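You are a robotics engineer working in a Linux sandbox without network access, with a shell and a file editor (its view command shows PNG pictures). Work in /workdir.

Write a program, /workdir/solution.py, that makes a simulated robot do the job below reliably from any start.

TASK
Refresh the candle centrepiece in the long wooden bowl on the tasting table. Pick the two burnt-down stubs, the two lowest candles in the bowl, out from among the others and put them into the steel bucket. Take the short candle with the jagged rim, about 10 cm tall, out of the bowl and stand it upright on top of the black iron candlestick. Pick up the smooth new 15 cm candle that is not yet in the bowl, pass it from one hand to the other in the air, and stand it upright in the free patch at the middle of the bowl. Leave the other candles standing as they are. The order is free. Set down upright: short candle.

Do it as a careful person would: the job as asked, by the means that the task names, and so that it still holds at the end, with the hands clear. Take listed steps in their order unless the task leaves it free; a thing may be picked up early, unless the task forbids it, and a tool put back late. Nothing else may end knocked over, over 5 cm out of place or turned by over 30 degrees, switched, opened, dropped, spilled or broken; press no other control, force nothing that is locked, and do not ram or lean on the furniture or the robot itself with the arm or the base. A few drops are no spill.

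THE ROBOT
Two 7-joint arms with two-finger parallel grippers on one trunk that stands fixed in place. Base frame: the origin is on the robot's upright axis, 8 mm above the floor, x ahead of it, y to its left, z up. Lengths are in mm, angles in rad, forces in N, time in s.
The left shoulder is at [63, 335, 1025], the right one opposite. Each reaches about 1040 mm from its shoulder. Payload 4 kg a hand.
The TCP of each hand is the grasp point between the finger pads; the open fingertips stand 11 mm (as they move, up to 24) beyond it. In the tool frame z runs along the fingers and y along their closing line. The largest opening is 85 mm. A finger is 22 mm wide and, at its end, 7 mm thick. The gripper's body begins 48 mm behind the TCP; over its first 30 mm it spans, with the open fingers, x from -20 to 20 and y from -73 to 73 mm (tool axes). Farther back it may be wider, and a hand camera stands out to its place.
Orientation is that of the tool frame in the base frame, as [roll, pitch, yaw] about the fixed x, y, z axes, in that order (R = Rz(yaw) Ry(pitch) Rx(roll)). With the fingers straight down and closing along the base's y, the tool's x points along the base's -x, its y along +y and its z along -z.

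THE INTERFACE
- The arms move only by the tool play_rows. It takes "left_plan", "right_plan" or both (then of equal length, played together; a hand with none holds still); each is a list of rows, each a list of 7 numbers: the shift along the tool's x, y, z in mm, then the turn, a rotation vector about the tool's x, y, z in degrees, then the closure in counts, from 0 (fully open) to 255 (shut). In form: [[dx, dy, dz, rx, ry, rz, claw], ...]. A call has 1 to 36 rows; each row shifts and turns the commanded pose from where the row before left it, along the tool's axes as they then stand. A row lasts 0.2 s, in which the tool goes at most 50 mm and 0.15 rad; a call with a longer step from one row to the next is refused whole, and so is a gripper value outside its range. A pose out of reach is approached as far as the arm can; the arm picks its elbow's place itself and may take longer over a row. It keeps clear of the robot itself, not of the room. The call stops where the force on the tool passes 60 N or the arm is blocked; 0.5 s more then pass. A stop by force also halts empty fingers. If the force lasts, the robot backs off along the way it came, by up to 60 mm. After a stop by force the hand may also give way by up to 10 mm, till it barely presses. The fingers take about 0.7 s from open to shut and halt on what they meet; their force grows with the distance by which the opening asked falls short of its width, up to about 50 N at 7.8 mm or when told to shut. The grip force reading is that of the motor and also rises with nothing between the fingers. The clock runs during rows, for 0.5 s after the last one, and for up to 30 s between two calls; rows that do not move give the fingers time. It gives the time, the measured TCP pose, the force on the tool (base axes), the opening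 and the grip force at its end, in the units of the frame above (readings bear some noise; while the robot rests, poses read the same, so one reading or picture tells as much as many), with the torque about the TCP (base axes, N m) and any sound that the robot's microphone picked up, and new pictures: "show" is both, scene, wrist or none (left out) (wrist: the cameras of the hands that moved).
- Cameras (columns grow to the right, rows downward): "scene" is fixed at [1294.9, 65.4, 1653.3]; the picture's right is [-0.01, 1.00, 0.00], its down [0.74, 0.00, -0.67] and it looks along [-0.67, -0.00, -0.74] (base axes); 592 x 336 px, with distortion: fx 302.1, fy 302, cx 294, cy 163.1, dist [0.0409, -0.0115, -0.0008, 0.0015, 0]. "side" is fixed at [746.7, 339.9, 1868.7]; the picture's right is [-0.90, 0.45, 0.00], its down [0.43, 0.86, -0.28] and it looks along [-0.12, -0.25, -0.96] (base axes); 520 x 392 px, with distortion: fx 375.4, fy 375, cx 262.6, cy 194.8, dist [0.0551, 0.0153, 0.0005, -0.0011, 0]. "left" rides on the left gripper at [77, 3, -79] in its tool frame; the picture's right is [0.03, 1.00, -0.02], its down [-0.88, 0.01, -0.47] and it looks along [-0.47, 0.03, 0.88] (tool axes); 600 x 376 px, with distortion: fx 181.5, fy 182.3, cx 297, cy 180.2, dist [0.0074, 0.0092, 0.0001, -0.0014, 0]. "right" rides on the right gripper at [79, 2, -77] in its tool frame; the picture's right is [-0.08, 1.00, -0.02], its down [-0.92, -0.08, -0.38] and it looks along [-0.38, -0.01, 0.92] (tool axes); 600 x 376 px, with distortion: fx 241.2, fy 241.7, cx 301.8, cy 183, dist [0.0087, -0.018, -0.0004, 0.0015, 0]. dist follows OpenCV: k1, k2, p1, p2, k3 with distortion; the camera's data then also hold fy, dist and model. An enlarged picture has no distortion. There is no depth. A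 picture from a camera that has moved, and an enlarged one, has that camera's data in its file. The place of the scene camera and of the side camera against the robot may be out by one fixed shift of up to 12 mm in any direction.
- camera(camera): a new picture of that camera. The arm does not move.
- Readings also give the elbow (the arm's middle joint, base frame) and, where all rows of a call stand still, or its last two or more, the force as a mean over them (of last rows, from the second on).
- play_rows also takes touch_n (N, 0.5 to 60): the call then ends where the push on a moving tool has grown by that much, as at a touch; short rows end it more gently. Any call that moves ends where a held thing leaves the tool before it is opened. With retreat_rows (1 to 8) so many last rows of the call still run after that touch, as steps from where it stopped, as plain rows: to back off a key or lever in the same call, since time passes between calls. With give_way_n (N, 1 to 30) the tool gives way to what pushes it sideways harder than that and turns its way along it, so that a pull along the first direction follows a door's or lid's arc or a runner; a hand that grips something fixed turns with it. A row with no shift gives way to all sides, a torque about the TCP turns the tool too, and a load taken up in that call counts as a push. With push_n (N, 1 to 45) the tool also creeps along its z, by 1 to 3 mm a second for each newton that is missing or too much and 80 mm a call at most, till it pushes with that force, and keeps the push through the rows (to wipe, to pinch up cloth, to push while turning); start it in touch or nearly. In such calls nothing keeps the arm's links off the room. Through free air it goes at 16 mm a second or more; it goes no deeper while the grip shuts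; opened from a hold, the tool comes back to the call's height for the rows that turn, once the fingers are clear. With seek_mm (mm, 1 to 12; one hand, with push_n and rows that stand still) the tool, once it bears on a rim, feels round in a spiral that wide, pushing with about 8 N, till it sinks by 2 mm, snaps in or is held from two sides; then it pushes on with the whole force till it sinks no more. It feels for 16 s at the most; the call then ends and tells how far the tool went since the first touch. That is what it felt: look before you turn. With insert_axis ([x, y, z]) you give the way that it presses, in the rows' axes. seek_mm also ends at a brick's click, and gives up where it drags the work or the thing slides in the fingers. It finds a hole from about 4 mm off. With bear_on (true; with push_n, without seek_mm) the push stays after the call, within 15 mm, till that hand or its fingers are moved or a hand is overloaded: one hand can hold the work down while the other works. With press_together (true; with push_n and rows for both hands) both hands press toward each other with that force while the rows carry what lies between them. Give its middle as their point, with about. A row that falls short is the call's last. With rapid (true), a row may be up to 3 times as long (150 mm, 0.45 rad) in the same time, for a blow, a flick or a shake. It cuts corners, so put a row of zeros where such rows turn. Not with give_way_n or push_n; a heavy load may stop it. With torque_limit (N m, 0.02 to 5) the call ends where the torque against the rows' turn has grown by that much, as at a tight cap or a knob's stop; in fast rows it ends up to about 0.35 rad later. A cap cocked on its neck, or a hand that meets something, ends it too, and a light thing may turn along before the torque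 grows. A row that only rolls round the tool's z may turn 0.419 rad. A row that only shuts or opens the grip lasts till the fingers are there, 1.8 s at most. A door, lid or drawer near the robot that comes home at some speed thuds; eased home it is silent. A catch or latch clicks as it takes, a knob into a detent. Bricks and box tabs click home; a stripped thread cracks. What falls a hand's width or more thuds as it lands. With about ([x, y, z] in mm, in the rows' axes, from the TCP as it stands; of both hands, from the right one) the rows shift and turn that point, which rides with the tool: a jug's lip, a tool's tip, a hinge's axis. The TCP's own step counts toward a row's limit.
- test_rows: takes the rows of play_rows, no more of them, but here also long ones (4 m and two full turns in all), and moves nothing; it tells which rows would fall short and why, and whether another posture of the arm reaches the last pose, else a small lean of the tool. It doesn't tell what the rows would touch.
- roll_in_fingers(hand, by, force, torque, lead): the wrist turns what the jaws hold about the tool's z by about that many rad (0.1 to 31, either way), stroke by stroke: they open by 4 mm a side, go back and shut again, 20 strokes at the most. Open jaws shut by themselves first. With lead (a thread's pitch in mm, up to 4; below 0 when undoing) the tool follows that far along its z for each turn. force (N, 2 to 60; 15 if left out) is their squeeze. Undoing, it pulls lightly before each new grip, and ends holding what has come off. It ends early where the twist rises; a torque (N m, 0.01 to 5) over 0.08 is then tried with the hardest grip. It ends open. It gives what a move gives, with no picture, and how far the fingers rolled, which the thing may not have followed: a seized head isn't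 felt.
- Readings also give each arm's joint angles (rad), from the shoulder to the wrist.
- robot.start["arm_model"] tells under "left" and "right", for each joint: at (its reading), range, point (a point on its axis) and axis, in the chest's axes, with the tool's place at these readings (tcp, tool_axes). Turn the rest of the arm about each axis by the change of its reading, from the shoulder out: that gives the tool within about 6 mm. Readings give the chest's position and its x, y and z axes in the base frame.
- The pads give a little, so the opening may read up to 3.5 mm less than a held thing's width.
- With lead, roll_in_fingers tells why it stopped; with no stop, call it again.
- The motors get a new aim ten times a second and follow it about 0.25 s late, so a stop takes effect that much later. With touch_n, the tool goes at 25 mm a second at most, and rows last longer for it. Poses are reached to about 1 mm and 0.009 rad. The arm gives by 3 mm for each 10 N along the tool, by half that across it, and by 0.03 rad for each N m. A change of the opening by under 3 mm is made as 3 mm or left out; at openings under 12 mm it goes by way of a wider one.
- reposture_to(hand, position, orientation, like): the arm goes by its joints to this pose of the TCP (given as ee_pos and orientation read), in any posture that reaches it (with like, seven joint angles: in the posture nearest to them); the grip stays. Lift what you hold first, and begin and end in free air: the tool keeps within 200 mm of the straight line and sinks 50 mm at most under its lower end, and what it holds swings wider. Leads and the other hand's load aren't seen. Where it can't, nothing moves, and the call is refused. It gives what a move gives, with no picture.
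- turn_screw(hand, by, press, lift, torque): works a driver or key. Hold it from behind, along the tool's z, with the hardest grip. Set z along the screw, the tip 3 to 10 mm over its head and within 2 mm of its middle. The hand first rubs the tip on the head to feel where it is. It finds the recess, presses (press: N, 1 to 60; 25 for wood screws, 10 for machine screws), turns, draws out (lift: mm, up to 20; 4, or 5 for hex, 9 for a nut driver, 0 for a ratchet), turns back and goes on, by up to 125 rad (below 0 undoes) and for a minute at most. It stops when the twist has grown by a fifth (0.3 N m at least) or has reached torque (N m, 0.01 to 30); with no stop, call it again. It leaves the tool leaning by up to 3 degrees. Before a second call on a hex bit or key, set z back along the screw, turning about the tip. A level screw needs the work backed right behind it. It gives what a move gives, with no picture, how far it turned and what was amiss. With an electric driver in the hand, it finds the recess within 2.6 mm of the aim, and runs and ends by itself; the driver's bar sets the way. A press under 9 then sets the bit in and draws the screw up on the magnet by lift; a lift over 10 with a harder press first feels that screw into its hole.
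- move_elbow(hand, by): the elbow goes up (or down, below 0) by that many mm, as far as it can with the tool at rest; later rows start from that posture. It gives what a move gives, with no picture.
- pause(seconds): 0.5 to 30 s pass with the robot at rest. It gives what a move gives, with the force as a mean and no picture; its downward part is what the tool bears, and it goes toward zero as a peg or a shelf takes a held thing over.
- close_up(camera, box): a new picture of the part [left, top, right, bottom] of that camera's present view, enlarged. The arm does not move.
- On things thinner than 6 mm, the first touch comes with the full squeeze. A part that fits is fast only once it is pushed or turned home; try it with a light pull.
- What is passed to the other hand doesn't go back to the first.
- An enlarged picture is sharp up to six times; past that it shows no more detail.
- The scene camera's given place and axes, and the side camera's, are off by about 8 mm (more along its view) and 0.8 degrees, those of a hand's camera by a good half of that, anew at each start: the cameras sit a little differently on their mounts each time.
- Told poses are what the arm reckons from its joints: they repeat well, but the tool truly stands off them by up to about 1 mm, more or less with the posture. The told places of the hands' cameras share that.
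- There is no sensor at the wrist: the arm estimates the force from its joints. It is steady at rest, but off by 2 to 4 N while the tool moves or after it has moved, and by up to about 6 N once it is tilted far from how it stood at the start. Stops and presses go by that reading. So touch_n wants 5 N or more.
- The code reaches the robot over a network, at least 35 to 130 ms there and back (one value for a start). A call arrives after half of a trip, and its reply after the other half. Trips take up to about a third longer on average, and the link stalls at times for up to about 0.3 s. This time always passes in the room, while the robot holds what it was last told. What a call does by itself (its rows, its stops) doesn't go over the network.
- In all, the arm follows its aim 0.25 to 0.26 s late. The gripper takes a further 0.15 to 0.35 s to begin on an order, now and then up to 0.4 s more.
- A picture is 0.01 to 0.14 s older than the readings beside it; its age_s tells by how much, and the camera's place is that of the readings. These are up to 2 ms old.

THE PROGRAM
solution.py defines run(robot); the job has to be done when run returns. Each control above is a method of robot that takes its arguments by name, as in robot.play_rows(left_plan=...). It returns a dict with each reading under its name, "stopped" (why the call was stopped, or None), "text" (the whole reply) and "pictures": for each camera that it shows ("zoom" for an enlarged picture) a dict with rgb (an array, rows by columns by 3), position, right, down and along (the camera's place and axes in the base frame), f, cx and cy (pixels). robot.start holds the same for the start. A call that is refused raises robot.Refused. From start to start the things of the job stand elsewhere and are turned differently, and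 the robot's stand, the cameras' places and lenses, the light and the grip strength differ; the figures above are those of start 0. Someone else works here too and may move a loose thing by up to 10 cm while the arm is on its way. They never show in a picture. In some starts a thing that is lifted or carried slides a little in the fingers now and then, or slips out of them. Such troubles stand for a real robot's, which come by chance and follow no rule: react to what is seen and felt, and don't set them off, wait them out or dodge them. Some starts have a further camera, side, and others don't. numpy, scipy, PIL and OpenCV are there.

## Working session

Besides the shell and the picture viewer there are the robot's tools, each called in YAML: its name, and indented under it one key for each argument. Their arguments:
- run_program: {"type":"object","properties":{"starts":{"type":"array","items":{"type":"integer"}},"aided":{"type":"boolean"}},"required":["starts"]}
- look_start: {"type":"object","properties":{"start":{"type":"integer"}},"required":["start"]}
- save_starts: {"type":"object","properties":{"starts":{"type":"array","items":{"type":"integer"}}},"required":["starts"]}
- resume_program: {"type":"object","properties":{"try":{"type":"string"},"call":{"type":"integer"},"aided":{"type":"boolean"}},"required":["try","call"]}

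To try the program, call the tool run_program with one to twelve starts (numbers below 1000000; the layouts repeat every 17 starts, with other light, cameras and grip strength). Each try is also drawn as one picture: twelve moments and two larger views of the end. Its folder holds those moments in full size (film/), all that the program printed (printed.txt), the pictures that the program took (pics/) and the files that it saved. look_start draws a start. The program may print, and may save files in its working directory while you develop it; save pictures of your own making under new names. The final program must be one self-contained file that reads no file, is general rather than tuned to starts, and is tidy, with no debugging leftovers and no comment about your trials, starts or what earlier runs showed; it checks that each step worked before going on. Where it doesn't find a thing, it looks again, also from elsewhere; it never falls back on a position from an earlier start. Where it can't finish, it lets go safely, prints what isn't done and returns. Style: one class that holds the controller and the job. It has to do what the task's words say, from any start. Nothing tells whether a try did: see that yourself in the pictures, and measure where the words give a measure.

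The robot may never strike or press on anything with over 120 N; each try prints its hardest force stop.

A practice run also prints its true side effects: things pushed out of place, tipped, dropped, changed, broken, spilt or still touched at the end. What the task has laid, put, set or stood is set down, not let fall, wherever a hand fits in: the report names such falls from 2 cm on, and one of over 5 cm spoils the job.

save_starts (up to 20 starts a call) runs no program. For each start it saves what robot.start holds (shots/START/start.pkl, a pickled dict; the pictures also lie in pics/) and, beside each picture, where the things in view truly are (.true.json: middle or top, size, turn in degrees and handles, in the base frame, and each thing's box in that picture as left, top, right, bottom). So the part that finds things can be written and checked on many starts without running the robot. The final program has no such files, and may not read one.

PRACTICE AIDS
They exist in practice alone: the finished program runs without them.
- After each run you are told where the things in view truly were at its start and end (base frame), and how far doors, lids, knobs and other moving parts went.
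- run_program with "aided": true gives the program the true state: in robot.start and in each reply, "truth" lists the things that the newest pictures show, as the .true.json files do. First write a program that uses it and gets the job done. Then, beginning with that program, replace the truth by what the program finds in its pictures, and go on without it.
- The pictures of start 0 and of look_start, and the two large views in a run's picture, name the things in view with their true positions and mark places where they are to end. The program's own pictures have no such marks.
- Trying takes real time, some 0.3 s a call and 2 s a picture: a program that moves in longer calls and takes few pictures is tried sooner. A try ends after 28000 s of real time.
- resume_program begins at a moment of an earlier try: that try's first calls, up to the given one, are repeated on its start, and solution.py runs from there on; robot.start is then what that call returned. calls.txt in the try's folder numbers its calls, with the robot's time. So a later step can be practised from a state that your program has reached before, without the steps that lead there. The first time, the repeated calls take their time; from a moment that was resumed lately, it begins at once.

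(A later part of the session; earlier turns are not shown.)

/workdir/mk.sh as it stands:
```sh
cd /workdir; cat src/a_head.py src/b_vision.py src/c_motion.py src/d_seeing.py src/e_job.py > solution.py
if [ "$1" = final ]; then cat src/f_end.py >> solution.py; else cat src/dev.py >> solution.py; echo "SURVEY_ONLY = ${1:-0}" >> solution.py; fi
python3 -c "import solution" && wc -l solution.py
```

run_program:
  starts: [161,175,141]
  aided: true

```text
start 161: the program ran to its end; ended at 504 s after 271 calls; force stops 0; side effects: none; picture: runs/025_start161/film.png
truly, at the start (base frame, mm): candle stub middle [893.0, 334.0, 833.0], turned -159.0 degrees; steel spittoon middle [588.0, 568.0, 834.0], turned 176.0 degrees; candle stub middle [1004.0, 282.0, 829.0], turned -124.0 degrees; short ragged candle middle [937.0, 427.0, 855.0], turned 138.0 degrees; iron candlestick middle [604.0, 326.0, 860.0], turned -172.0 degrees; new pillar candle middle [617.0, 67.0, 833.0], turned 164.0 degrees; dough bowl's middle top [966.0, 46.0, 803.0], turned -176.0 degrees
truly, at the end (base frame, mm): candle stub middle [578.0, 566.0, 792.0], turned -146.0 degrees; steel spittoon middle [589.0, 568.0, 834.0], turned 176.0 degrees; candle stub middle [567.0, 558.0, 845.0], turned -85.0 degrees; short ragged candle middle [604.0, 328.0, 1013.0], turned 140.0 degrees; iron candlestick middle [604.0, 326.0, 860.0], turned -172.0 degrees; new pillar candle middle [925.0, 65.0, 878.0], turned -129.0 degrees; dough bowl's middle top [966.0, 46.0, 803.0], turned -176.0 degrees
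Done: put the first stub into the bucket.
Done: put the second stub into the bucket.
Done: stand the new candle in the bowl's middle.
Done: stand the jagged candle on the candlestick.

start 175: the program ran to its end; ended at 573 s after 289 calls; force stops 0; side effects: none; picture: runs/025_start175/film.png
truly, at the start (base frame, mm): candle stub middle [909.0, 120.0, 834.0], turned 164.0 degrees; steel spittoon middle [615.0, 384.0, 835.0], turned 171.0 degrees; candle stub middle [1007.0, 55.0, 830.0], turned 175.0 degrees; short ragged candle middle [973.0, 191.0, 856.0], turned 144.0 degrees; iron candlestick middle [617.0, 113.0, 860.0], turned 180.0 degrees; new pillar candle middle [614.0, -140.0, 833.0], turned 174.0 degrees; dough bowl's middle top [950.0, -190.0, 803.0], turned 179.0 degrees
truly, at the end (base frame, mm): candle stub middle [603.0, 388.0, 792.0], turned -147.0 degrees; steel spittoon middle [614.0, 384.0, 835.0], turned 171.0 degrees; candle stub middle [593.0, 384.0, 845.0], turned 176.0 degrees; short ragged candle middle [615.0, 112.0, 1014.0], turned 126.0 degrees; iron candlestick middle [617.0, 113.0, 860.0], turned 180.0 degrees; new pillar candle middle [939.0, -183.0, 879.0], turned 104.0 degrees; dough bowl's middle top [950.0, -190.0, 804.0], turned 179.0 degrees
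Done: put the first stub into the bucket.
Done: put the second stub into the bucket.
Done: stand the new candle in the bowl's middle.
Done: stand the jagged candle on the candlestick.

start 141: the program ran to its end; ended at 549 s after 277 calls; force stops 0; side effects: none; picture: runs/025_start141/film.png
truly, at the start (base frame, mm): candle stub middle [909.0, 120.0, 834.0], turned 164.0 degrees; steel spittoon middle [615.0, 384.0, 835.0], turned 171.0 degrees; candle stub middle [1007.0, 55.0, 830.0], turned 175.0 degrees; short ragged candle middle [973.0, 191.0, 856.0], turned 144.0 degrees; iron candlestick middle [617.0, 113.0, 860.0], turned 180.0 degrees; new pillar candle middle [614.0, -140.0, 833.0], turned 174.0 degrees; dough bowl's middle top [950.0, -190.0, 803.0], turned 179.0 degrees
truly, at the end (base frame, mm): candle stub middle [605.0, 395.0, 792.0], turned 120.0 degrees; steel spittoon middle [614.0, 384.0, 835.0], turned 171.0 degrees; candle stub middle [590.0, 388.0, 847.0], turned -168.0 degrees; short ragged candle middle [613.0, 119.0, 1014.0], turned 129.0 degrees; iron candlestick middle [617.0, 113.0, 860.0], turned 180.0 degrees; new pillar candle middle [939.0, -181.0, 879.0], turned 104.0 degrees; dough bowl's middle top [950.0, -190.0, 803.0], turned 179.0 degrees
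Done: put the first stub into the bucket.
Done: put the second stub into the bucket.
Trouble while trying to stand the new candle in the bowl's middle: the new candle slipped out of the left hand.
Done: stand the new candle in the bowl's middle.
Done: stand the jagged candle on the candlestick.
```

```bash
cd /workdir && grep -h "PRINT SHIFTED" runs/025_*/log.txt; sh mk.sh final && awk 'length>120{print FILENAME": "FNR": "length}' solution.py; (python3 -m pyflakes solution.py || python3 -m flake8 --max-line-length 120 solution.py) 2>&1 | head; python3 - <<'EOF'
import ast,re,collections
src=open('/workdir/solution.py').read(); t=ast.parse(src)
names=[n.name for n in ast.walk(t) if isinstance(n,(ast.FunctionDef,ast.ClassDef))]
names+=[x.id for n in t.body if isinstance(n,ast.Assign) for tg in n.targets for x in ast.walk(tg) if isinstance(x,ast.Name)]
names+=[(a.asname or a.name) for n in t.body if isinstance(n,(ast.Import,ast.ImportFrom)) for a in n.names]
used=collections.Counter([n.id for n in ast.walk(t) if isinstance(n,ast.Name) and isinstance(n.ctx,ast.Load)]+[n.attr for n in ast.walk(t) if isinstance(n,ast.Attribute) and isinstance(n.ctx,ast.Load)])
print('unused',[n for n in names if not used[n]])
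attrs={n.attr for n in ast.walk(t) if isinstance(n,ast.Attribute) and isinstance(n.ctx,ast.Store)}
print('attrs unused',[a for a in attrs if not used[a]])
for f in ast.walk(t):
    if isinstance(f,ast.FunctionDef):
        st={n.id for n in ast.walk(f) if isinstance(n,ast.Name) and isinstance(n.ctx,ast.Store)}|{a.arg for a in f.args.args}
        ld={n.id for n in ast.walk(f) if isinstance(n,ast.Name) and isinstance(n.ctx,ast.Load)}
        u=st-ld-{'_','self'}
        if u: print(f.name,u)
print([n.name for n in t.body if isinstance(n,ast.ClassDef)])
print(re.findall(r'.*(?:truth|open\(|pickle|debug|trial|TODO).*',src))
EOF
grep -n "#" solution.py | cut -c1-150; sed -n 92,100p solution.py; sed -n 295,303p solution.py; tail -8 solution.py
```

```text
1143 solution.py
python3.13: No module named pyflakes
python3.13: No module named flake8
unused ['__init__']
attrs unused []
['Centrepiece']
[]
19:WIDE = 85.0                    # largest opening of the fingers
20:NARROW = 28.0                  # opening with which they go over a stub's rim
21:PINCH = 10.0                   # opening that holds the rim and can't squeeze it out
22:STRETCH = 10.0                 # the arm stays this far short of being straight
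23:ARM_MASSES = (1.98, 2.0, 1.04)  # kg, the arm's weight shared out to elbow, wrist and TCP
24:SHOULDER_MOMENT = 3580.0       # kg mm that the shoulder holds up
25:WAX_MASS = 0.0052              # kg for each mm of a heavy candle's height
26:KNUCKLE_DEPTH = 28.0           # the TCP goes this deep into the bucket: the knuckles would jam below
27:FAINT, CLEAR = 0.02, 0.36      # clearness of a spot that may be a wick, and of one that is
29:# Rough sizes: height, radius, and how far the mark (wick, rim or plate) lies below the top.
32:# Places to look from, measured from the thing that is looked for.
34:ATTEMPTS = 6                   # approaches to a thing within one try of a step
35:RETRIES = 4                    # tries of a step within one round
36:STUB_ROOM = (9, 6, 3)          # for each round, the room for the hand below which a stub is first slid clear
203:            waxen = 0.28 < blue / red < 0.85 or (red > 245 and blue > 0.5 * red)  # a bright top may burn out
269:    near_edge = np.array([(points[points[:, 1] == y, 0].min(), y) for y in ys])  # tall candles hide the far one
322:    # ---- arm geometry ----
406:    # ---- moving ----
536:    # ---- seeing ----
756:    # ---- planning ----
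878:    # ---- taking and setting down ----
969:    # ---- the job ----
    parts += [(82, 0, -102, 23), (-41, 0, -102, 17), (-41, 0, -120, 17)]
    parts += [(58, y, -158, 21) for y in (-28, 0, 28)]
    return np.array(parts, float)

def view_of(picture):
    """A picture without distortion, with its camera's origin and projection matrix."""
    rgb = picture["rgb"].astype(np.float32)
    lens = np.array([[picture["f"], 0, picture["cx"]], [0, picture.get("fy", picture["f"]), picture["cy"]], [0, 0, 1]])
    if "dist" in picture:
        shift = shifts[np.tanh(2 * (light - dark)).reshape(len(shifts), -1).mean(axis=1).argmax()]
    return shift


class Centrepiece:
    """Controller and job. A step that fails raises an error and is tried again after a fresh look."""

    def __init__(self, robot):
        self.robot = robot
        if not self.persist("take the hands clear", self.recover):
            undone.append("take the hands clear")
        for purpose in undone:
            print(f"NOT DONE: {purpose}.")


def run(robot):
    Centrepiece(robot).run()
```

```bash
cd /workdir && python3 - <<'EOF'
import re
p='src/a_head.py'; s=open(p).read()
s=s.rstrip('\n')+'\n\n\n'
out=[]
for l in s.split('\n'):
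    m=re.match(r'^([A-Z_, ]+ = [^#]*?)\s+# (.*)$', l)
    out.append(f"{m.group(1):<33}# {m.group(2)}" if m else l)
open(p,'w').write('\n'.join(out))
EOF
sh mk.sh final && sed -n 14,38p solution.py && awk 'length>120{print FNR": "length}' solution.py; python3 - <<'EOF'
L=open('/workdir/solution.py').read().split('\n')
for i,l in enumerate(L):
    if l.startswith(('def ','class ')) and not (L[i-1]=='' and L[i-2]=='' and L[i-3]!=''): print('top',i+1,l)
    if l.startswith(('    def ','    # ----')) and not (L[i-1]=='' and L[i-2]!=''): print('meth',i+1,l)
    if l!=l.rstrip(): print('ws',i+1)
EOF
md5sum solution.py
```

```text
1144 solution.py
HANDS = ("left", "right")
SIDE = {"left": 1.0, "right": -1.0}
OTHER = {"left": "right", "right": "left"}
UP = np.array([0.0, 0.0, 1.0])

WIDE = 85.0                      # largest opening of the fingers
NARROW = 28.0                    # opening with which they go over a stub's rim
PINCH = 10.0                     # opening that holds the rim and can't squeeze it out
STRETCH = 10.0                   # the arm stays this far short of being straight
ARM_MASSES = (1.98, 2.0, 1.04)   # kg, the arm's weight shared out to elbow, wrist and TCP
SHOULDER_MOMENT = 3580.0         # kg mm that the shoulder holds up
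WAX_MASS = 0.0052                # kg for each mm of a heavy candle's height
KNUCKLE_DEPTH = 28.0             # the TCP goes this deep into the bucket: the knuckles would jam below
FAINT, CLEAR = 0.02, 0.36        # clearness of a spot that may be a wick, and of one that is

# Rough sizes: height, radius, and how far the mark (wick, rim or plate) lies below the top.
SIZES = {"bucket": (152, 79, 0), "candlestick": (203, 45, 0), "new candle": (150, 37, 5),
         "stub": (56, 38, 15), "jagged candle": (104, 39, 34), "tall candle": (170, 50, 10)}
# Places to look from, measured from the thing that is looked for.
VIEWPOINTS = ((-150, 130), (-150, -110), (-50, 170), (-240, 20), (-50, -150), (-60, 20), (-230, 190), (-230, -170))
ATTEMPTS = 6                     # approaches to a thing within one try of a step
RETRIES = 4                      # tries of a step within one round
STUB_ROOM = (9, 6, 3)            # for each round, the room for the hand below which a stub is first slid clear


a744da9025391df895aff00494d9bd47  solution.py
```

run_program:
  starts: [2001,2002,2003,2004,2005,2006,2007,2008,2009,2010,2011,2012]

```text
start 2001: the program ran to its end; ended at 524 s after 254 calls; force stops 0; side effects: none; picture: runs/026_start2001/film.png
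truly, at the start (base frame, mm): candle stub middle [895.0, -119.0, 830.0], turned -159.0 degrees; steel spittoon middle [640.0, 191.0, 831.0], turned -171.0 degrees; candle stub middle [990.0, -196.0, 826.0], turned 156.0 degrees; short ragged candle middle [950.0, -39.0, 852.0], turned 170.0 degrees; iron candlestick middle [604.0, -87.0, 856.0], turned 177.0 degrees; new pillar candle middle [596.0, -339.0, 829.0], turned -175.0 degrees; dough bowl's middle top [920.0, -424.0, 799.0], turned 175.0 degrees
truly, at the end (base frame, mm): candle stub middle [629.0, 196.0, 788.0], turned -165.0 degrees; steel spittoon middle [640.0, 191.0, 831.0], turned -171.0 degrees; candle stub middle [618.0, 195.0, 841.0], turned 155.0 degrees; short ragged candle middle [602.0, -87.0, 1010.0], turned 164.0 degrees; iron candlestick middle [604.0, -87.0, 856.0], turned 177.0 degrees; new pillar candle middle [913.0, -414.0, 875.0], turned 115.0 degrees; dough bowl's middle top [920.0, -424.0, 799.0], turned 175.0 degrees
Done: put the first stub into the bucket.
Done: put the second stub into the bucket.
Done: stand the new candle in the bowl's middle.
Done: stand the jagged candle on the candlestick.

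start 2002: the program ran to its end; ended at 583 s after 307 calls; force stops 0; side effects: none; picture: runs/026_start2002/film.png
truly, at the start (base frame, mm): candle stub middle [881.0, 119.0, 833.0], turned 95.0 degrees; steel spittoon middle [603.0, 395.0, 834.0], turned 162.0 degrees; candle stub middle [976.0, 59.0, 829.0], turned 137.0 degrees; short ragged candle middle [925.0, 207.0, 855.0], turned -163.0 degrees; iron candlestick middle [596.0, 134.0, 859.0], turned -167.0 degrees; new pillar candle middle [585.0, -130.0, 833.0], turned -176.0 degrees; dough bowl's middle top [929.0, -171.0, 803.0], turned -179.0 degrees
truly, at the end (base frame, mm): candle stub middle [593.0, 393.0, 792.0], turned 113.0 degrees; steel spittoon middle [603.0, 395.0, 834.0], turned 162.0 degrees; candle stub middle [580.0, 402.0, 844.0], turned 173.0 degrees; short ragged candle middle [594.0, 134.0, 1013.0], turned -170.0 degrees; iron candlestick middle [596.0, 134.0, 859.0], turned -167.0 degrees; new pillar candle middle [919.0, -159.0, 878.0], turned 116.0 degrees; dough bowl's middle top [929.0, -171.0, 803.0], turned -179.0 degrees
Done: put the first stub into the bucket.
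Done: put the second stub into the bucket.
Done: stand the new candle in the bowl's middle.
Done: stand the jagged candle on the candlestick.

start 2003: the program ran to its end; ended at 462 s after 244 calls; force stops 0; side effects: none; picture: runs/026_start2003/film.png
truly, at the start (base frame, mm): candle stub middle [858.0, 170.0, 830.0], turned -130.0 degrees; steel spittoon middle [546.0, 450.0, 831.0], turned -163.0 degrees; candle stub middle [953.0, 130.0, 826.0], turned -171.0 degrees; short ragged candle middle [936.0, 272.0, 853.0], turned 3.0 degrees; iron candlestick middle [574.0, 172.0, 856.0], turned 176.0 degrees; new pillar candle middle [606.0, -89.0, 829.0], turned -169.0 degrees; dough bowl's middle top [932.0, -115.0, 799.0], turned -176.0 degrees
truly, at the end (base frame, mm): candle stub middle [532.0, 444.0, 788.0], turned -102.0 degrees; steel spittoon middle [546.0, 450.0, 831.0], turned -163.0 degrees; candle stub middle [535.0, 450.0, 842.0], turned -145.0 degrees; short ragged candle middle [576.0, 171.0, 1010.0], turned -10.0 degrees; iron candlestick middle [574.0, 172.0, 856.0], turned 176.0 degrees; new pillar candle middle [924.0, -104.0, 875.0], turned 123.0 degrees; dough bowl's middle top [932.0, -115.0, 799.0], turned -176.0 degrees
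Done: put the first stub into the bucket.
Done: put the second stub into the bucket.
Done: stand the new candle in the bowl's middle.
Done: stand the jagged candle on the candlestick.

start 2004: the program ran to its end; ended at 520 s after 268 calls; force stops 0; side effects: none; picture: runs/026_start2004/film.png
truly, at the start (base frame, mm): candle stub middle [891.0, -76.0, 841.0], turned 142.0 degrees; steel spittoon middle [589.0, 231.0, 842.0], turned -179.0 degrees; candle stub middle [978.0, -121.0, 837.0], turned -100.0 degrees; short ragged candle middle [948.0, 16.0, 863.0], turned -172.0 degrees; iron candlestick middle [592.0, -34.0, 867.0], turned 172.0 degrees; new pillar candle middle [567.0, -297.0, 841.0], turned -169.0 degrees; dough bowl's middle top [910.0, -362.0, 811.0], turned 176.0 degrees
truly, at the end (base frame, mm): candle stub middle [573.0, 234.0, 800.0], turned 158.0 degrees; steel spittoon middle [588.0, 232.0, 842.0], turned -179.0 degrees; candle stub middle [567.0, 235.0, 855.0], turned -88.0 degrees; short ragged candle middle [591.0, -31.0, 1021.0], turned -172.0 degrees; iron candlestick middle [592.0, -34.0, 867.0], turned 172.0 degrees; new pillar candle middle [900.0, -349.0, 886.0], turned 121.0 degrees; dough bowl's middle top [910.0, -362.0, 811.0], turned 176.0 degrees
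Done: put the first stub into the bucket.
Done: put the second stub into the bucket.
Done: stand the new candle in the bowl's middle.
Done: stand the jagged candle on the candlestick.

start 2005: the program ran to its end; ended at 469 s after 253 calls; force stops 0; side effects: none; picture: runs/026_start2005/film.png
truly, at the start (base frame, mm): candle stub middle [924.0, -175.0, 837.0], turned -162.0 degrees; steel spittoon middle [659.0, 112.0, 838.0], turned -179.0 degrees; candle stub middle [1003.0, -228.0, 833.0], turned -111.0 degrees; short ragged candle middle [982.0, -88.0, 859.0], turned 123.0 degrees; iron candlestick middle [614.0, -150.0, 863.0], turned -178.0 degrees; new pillar candle middle [604.0, -409.0, 837.0], turned -177.0 degrees; dough bowl's middle top [944.0, -473.0, 807.0], turned 177.0 degrees
truly, at the end (base frame, mm): candle stub middle [647.0, 109.0, 796.0], turned -139.0 degrees; steel spittoon middle [659.0, 112.0, 838.0], turned -179.0 degrees; candle stub middle [651.0, 112.0, 848.0], turned -65.0 degrees; short ragged candle middle [613.0, -148.0, 1017.0], turned 109.0 degrees; iron candlestick middle [614.0, -150.0, 863.0], turned -178.0 degrees; new pillar candle middle [936.0, -463.0, 882.0], turned 105.0 degrees; dough bowl's middle top [944.0, -473.0, 807.0], turned 177.0 degrees
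Done: put the first stub into the bucket.
Done: put the second stub into the bucket.
Done: stand the new candle in the bowl's middle.
Done: stand the jagged candle on the candlestick.

start 2006: the program ran to its end; ended at 482 s after 252 calls; force stops 0; side effects: none; picture: runs/026_start2006/film.png
truly, at the start (base frame, mm): candle stub middle [895.0, 85.0, 827.0], turned 178.0 degrees; steel spittoon middle [615.0, 355.0, 828.0], turned 163.0 degrees; candle stub middle [972.0, 42.0, 823.0], turned 167.0 degrees; short ragged candle middle [971.0, 183.0, 849.0], turned 51.0 degrees; iron candlestick middle [595.0, 112.0, 853.0], turned 174.0 degrees; new pillar candle middle [600.0, -148.0, 827.0], turned 171.0 degrees; dough bowl's middle top [932.0, -197.0, 797.0], turned 178.0 degrees
truly, at the end (base frame, mm): candle stub middle [600.0, 354.0, 786.0], turned -156.0 degrees; steel spittoon middle [613.0, 355.0, 828.0], turned 163.0 degrees; candle stub middle [589.0, 353.0, 838.0], turned -172.0 degrees; short ragged candle middle [595.0, 113.0, 1007.0], turned 34.0 degrees; iron candlestick middle [595.0, 112.0, 853.0], turned 174.0 degrees; new pillar candle middle [922.0, -187.0, 872.0], turned 103.0 degrees; dough bowl's middle top [932.0, -197.0, 797.0], turned 178.0 degrees
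Done: put the first stub into the bucket.
Done: put the second stub into the bucket.
Done: stand the new candle in the bowl's middle.
Done: stand the jagged candle on the candlestick.

start 2007: the program ran to its end; ended at 551 s after 286 calls; force stops 0; side effects: none; picture: runs/026_start2007/film.png
truly, at the start (base frame, mm): candle stub middle [907.0, -14.0, 844.0], turned 178.0 degrees; steel spittoon middle [623.0, 274.0, 845.0], turned -165.0 degrees; candle stub middle [1007.0, -63.0, 840.0], turned -141.0 degrees; short ragged candle middle [946.0, 78.0, 866.0], turned 71.0 degrees; iron candlestick middle [614.0, -16.0, 870.0], turned 179.0 degrees; new pillar candle middle [628.0, -276.0, 843.0], turned -179.0 degrees; dough bowl's middle top [971.0, -308.0, 813.0], turned -179.0 degrees
truly, at the end (base frame, mm): candle stub middle [605.0, 274.0, 802.0], turned -141.0 degrees; steel spittoon middle [621.0, 274.0, 845.0], turned -165.0 degrees; candle stub middle [600.0, 275.0, 861.0], turned -134.0 degrees; short ragged candle middle [614.0, -13.0, 1024.0], turned 54.0 degrees; iron candlestick middle [614.0, -16.0, 870.0], turned 179.0 degrees; new pillar candle middle [961.0, -297.0, 889.0], turned 110.0 degrees; dough bowl's middle top [971.0, -308.0, 814.0], turned -179.0 degrees
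Done: put the first stub into the bucket.
Done: put the second stub into the bucket.
Done: stand the new candle in the bowl's middle.
Done: stand the jagged candle on the candlestick.

start 2008: the program ran to its end; ended at 516 s after 265 calls; force stops 0; side effects: none; picture: runs/026_start2008/film.png
truly, at the start (base frame, mm): candle stub middle [900.0, 175.0, 833.0], turned 135.0 degrees; steel spittoon middle [591.0, 385.0, 834.0], turned -177.0 degrees; candle stub middle [987.0, 112.0, 829.0], turned 120.0 degrees; short ragged candle middle [940.0, 260.0, 855.0], turned 134.0 degrees; iron candlestick middle [608.0, 148.0, 859.0], turned -171.0 degrees; new pillar candle middle [629.0, -109.0, 833.0], turned -155.0 degrees; dough bowl's middle top [978.0, -127.0, 803.0], turned -174.0 degrees
truly, at the end (base frame, mm): candle stub middle [581.0, 382.0, 792.0], turned 161.0 degrees; steel spittoon middle [590.0, 385.0, 834.0], turned -177.0 degrees; candle stub middle [570.0, 389.0, 844.0], turned 106.0 degrees; short ragged candle middle [604.0, 150.0, 1013.0], turned 128.0 degrees; iron candlestick middle [608.0, 148.0, 859.0], turned -171.0 degrees; new pillar candle middle [941.0, -125.0, 878.0], turned 135.0 degrees; dough bowl's middle top [978.0, -127.0, 803.0], turned -174.0 degrees
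Done: put the first stub into the bucket.
Done: put the second stub into the bucket.
Done: stand the new candle in the bowl's middle.
Done: stand the jagged candle on the candlestick.

start 2009: the program ran to its end; ended at 567 s after 296 calls; force stops 0; side effects: none; picture: runs/026_start2009/film.png
truly, at the start (base frame, mm): candle stub middle [918.0, 2.0, 829.0], turned -163.0 degrees; steel spittoon middle [600.0, 250.0, 830.0], turned -164.0 degrees; candle stub middle [1013.0, -60.0, 825.0], turned 165.0 degrees; short ragged candle middle [968.0, 90.0, 851.0], turned 95.0 degrees; iron candlestick middle [611.0, -2.0, 856.0], turned 171.0 degrees; new pillar candle middle [645.0, -264.0, 829.0], turned -177.0 degrees; dough bowl's middle top [968.0, -298.0, 799.0], turned -178.0 degrees
truly, at the end (base frame, mm): candle stub middle [591.0, 250.0, 788.0], turned -137.0 degrees; steel spittoon middle [600.0, 250.0, 830.0], turned -164.0 degrees; candle stub middle [576.0, 251.0, 840.0], turned 178.0 degrees; short ragged candle middle [612.0, -1.0, 1009.0], turned 78.0 degrees; iron candlestick middle [611.0, -2.0, 856.0], turned 171.0 degrees; new pillar candle middle [955.0, -289.0, 874.0], turned 112.0 degrees; dough bowl's middle top [968.0, -298.0, 799.0], turned -178.0 degrees
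Done: put the first stub into the bucket.
Done: put the second stub into the bucket.
Trouble while trying to stand the new candle in the bowl's middle: the new candle slipped out of the left hand.
Done: stand the new candle in the bowl's middle.
Done: stand the jagged candle on the candlestick.

start 2010: the program ran to its end; ended at 527 s after 285 calls; force stops 0; side effects: none; picture: runs/026_start2010/film.png
truly, at the start (base frame, mm): candle stub middle [887.0, 19.0, 841.0], turned 151.0 degrees; steel spittoon middle [636.0, 283.0, 842.0], turned 160.0 degrees; candle stub middle [982.0, -57.0, 837.0], turned 133.0 degrees; short ragged candle middle [939.0, 91.0, 863.0], turned 117.0 degrees; iron candlestick middle [591.0, 38.0, 867.0], turned 168.0 degrees; new pillar candle middle [592.0, -230.0, 841.0], turned 161.0 degrees; dough bowl's middle top [924.0, -285.0, 811.0], turned 178.0 degrees
truly, at the end (base frame, mm): candle stub middle [624.0, 283.0, 800.0], turned 147.0 degrees; steel spittoon middle [636.0, 283.0, 842.0], turned 160.0 degrees; candle stub middle [613.0, 294.0, 852.0], turned 125.0 degrees; short ragged candle middle [592.0, 38.0, 1021.0], turned 121.0 degrees; iron candlestick middle [591.0, 38.0, 867.0], turned 168.0 degrees; new pillar candle middle [912.0, -275.0, 886.0], turned 92.0 degrees; dough bowl's middle top [924.0, -285.0, 811.0], turned 178.0 degrees
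Done: put the first stub into the bucket.
Done: put the second stub into the bucket.
Done: stand the new candle in the bowl's middle.
Done: stand the jagged candle on the candlestick.

start 2011: the program ran to its end; ended at 523 s after 282 calls; force stops 0; side effects: none; picture: runs/026_start2011/film.png
truly, at the start (base frame, mm): candle stub middle [909.0, 120.0, 834.0], turned 164.0 degrees; steel spittoon middle [615.0, 384.0, 835.0], turned 171.0 degrees; candle stub middle [1007.0, 55.0, 830.0], turned 175.0 degrees; short ragged candle middle [973.0, 191.0, 856.0], turned 144.0 degrees; iron candlestick middle [617.0, 113.0, 860.0], turned 180.0 degrees; new pillar candle middle [614.0, -140.0, 833.0], turned 174.0 degrees; dough bowl's middle top [950.0, -190.0, 803.0], turned 179.0 degrees
truly, at the end (base frame, mm): candle stub middle [603.0, 381.0, 792.0], turned 158.0 degrees; steel spittoon middle [614.0, 384.0, 835.0], turned 171.0 degrees; candle stub middle [591.0, 389.0, 845.0], turned 165.0 degrees; short ragged candle middle [618.0, 117.0, 1014.0], turned 131.0 degrees; iron candlestick middle [617.0, 113.0, 860.0], turned 180.0 degrees; new pillar candle middle [939.0, -181.0, 879.0], turned 104.0 degrees; dough bowl's middle top [950.0, -190.0, 803.0], turned 179.0 degrees
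Done: put the first stub into the bucket.
Done: put the second stub into the bucket.
Done: stand the new candle in the bowl's middle.
Done: stand the jagged candle on the candlestick.

start 2012: the program ran to its end; ended at 578 s after 286 calls; force stops 0; side effects: none; picture: runs/026_start2012/film.png
truly, at the start (base frame, mm): candle stub middle [874.0, -74.0, 838.0], turned 97.0 degrees; steel spittoon middle [596.0, 210.0, 839.0], turned 175.0 degrees; candle stub middle [976.0, -134.0, 834.0], turned -169.0 degrees; short ragged candle middle [936.0, 13.0, 861.0], turned 175.0 degrees; iron candlestick middle [578.0, -43.0, 864.0], turned -174.0 degrees; new pillar candle middle [558.0, -297.0, 838.0], turned 161.0 degrees; dough bowl's middle top [898.0, -374.0, 808.0], turned 175.0 degrees
truly, at the end (base frame, mm): candle stub middle [586.0, 214.0, 797.0], turned 116.0 degrees; steel spittoon middle [596.0, 209.0, 839.0], turned 175.0 degrees; candle stub middle [574.0, 220.0, 849.0], turned -146.0 degrees; short ragged candle middle [576.0, -41.0, 1018.0], turned 175.0 degrees; iron candlestick middle [578.0, -43.0, 864.0], turned -174.0 degrees; new pillar candle middle [888.0, -362.0, 883.0], turned 91.0 degrees; dough bowl's middle top [898.0, -374.0, 808.0], turned 175.0 degrees
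Done: put the first stub into the bucket.
Done: put the second stub into the bucket.
Done: stand the new candle in the bowl's middle.
Trouble while trying to stand the jagged candle on the candlestick: the jagged candle slipped out of the right hand.
Trouble while trying to stand the jagged candle on the candlestick: the jagged candle slipped out of the right hand.
Done: stand the jagged candle on the candlestick.
```

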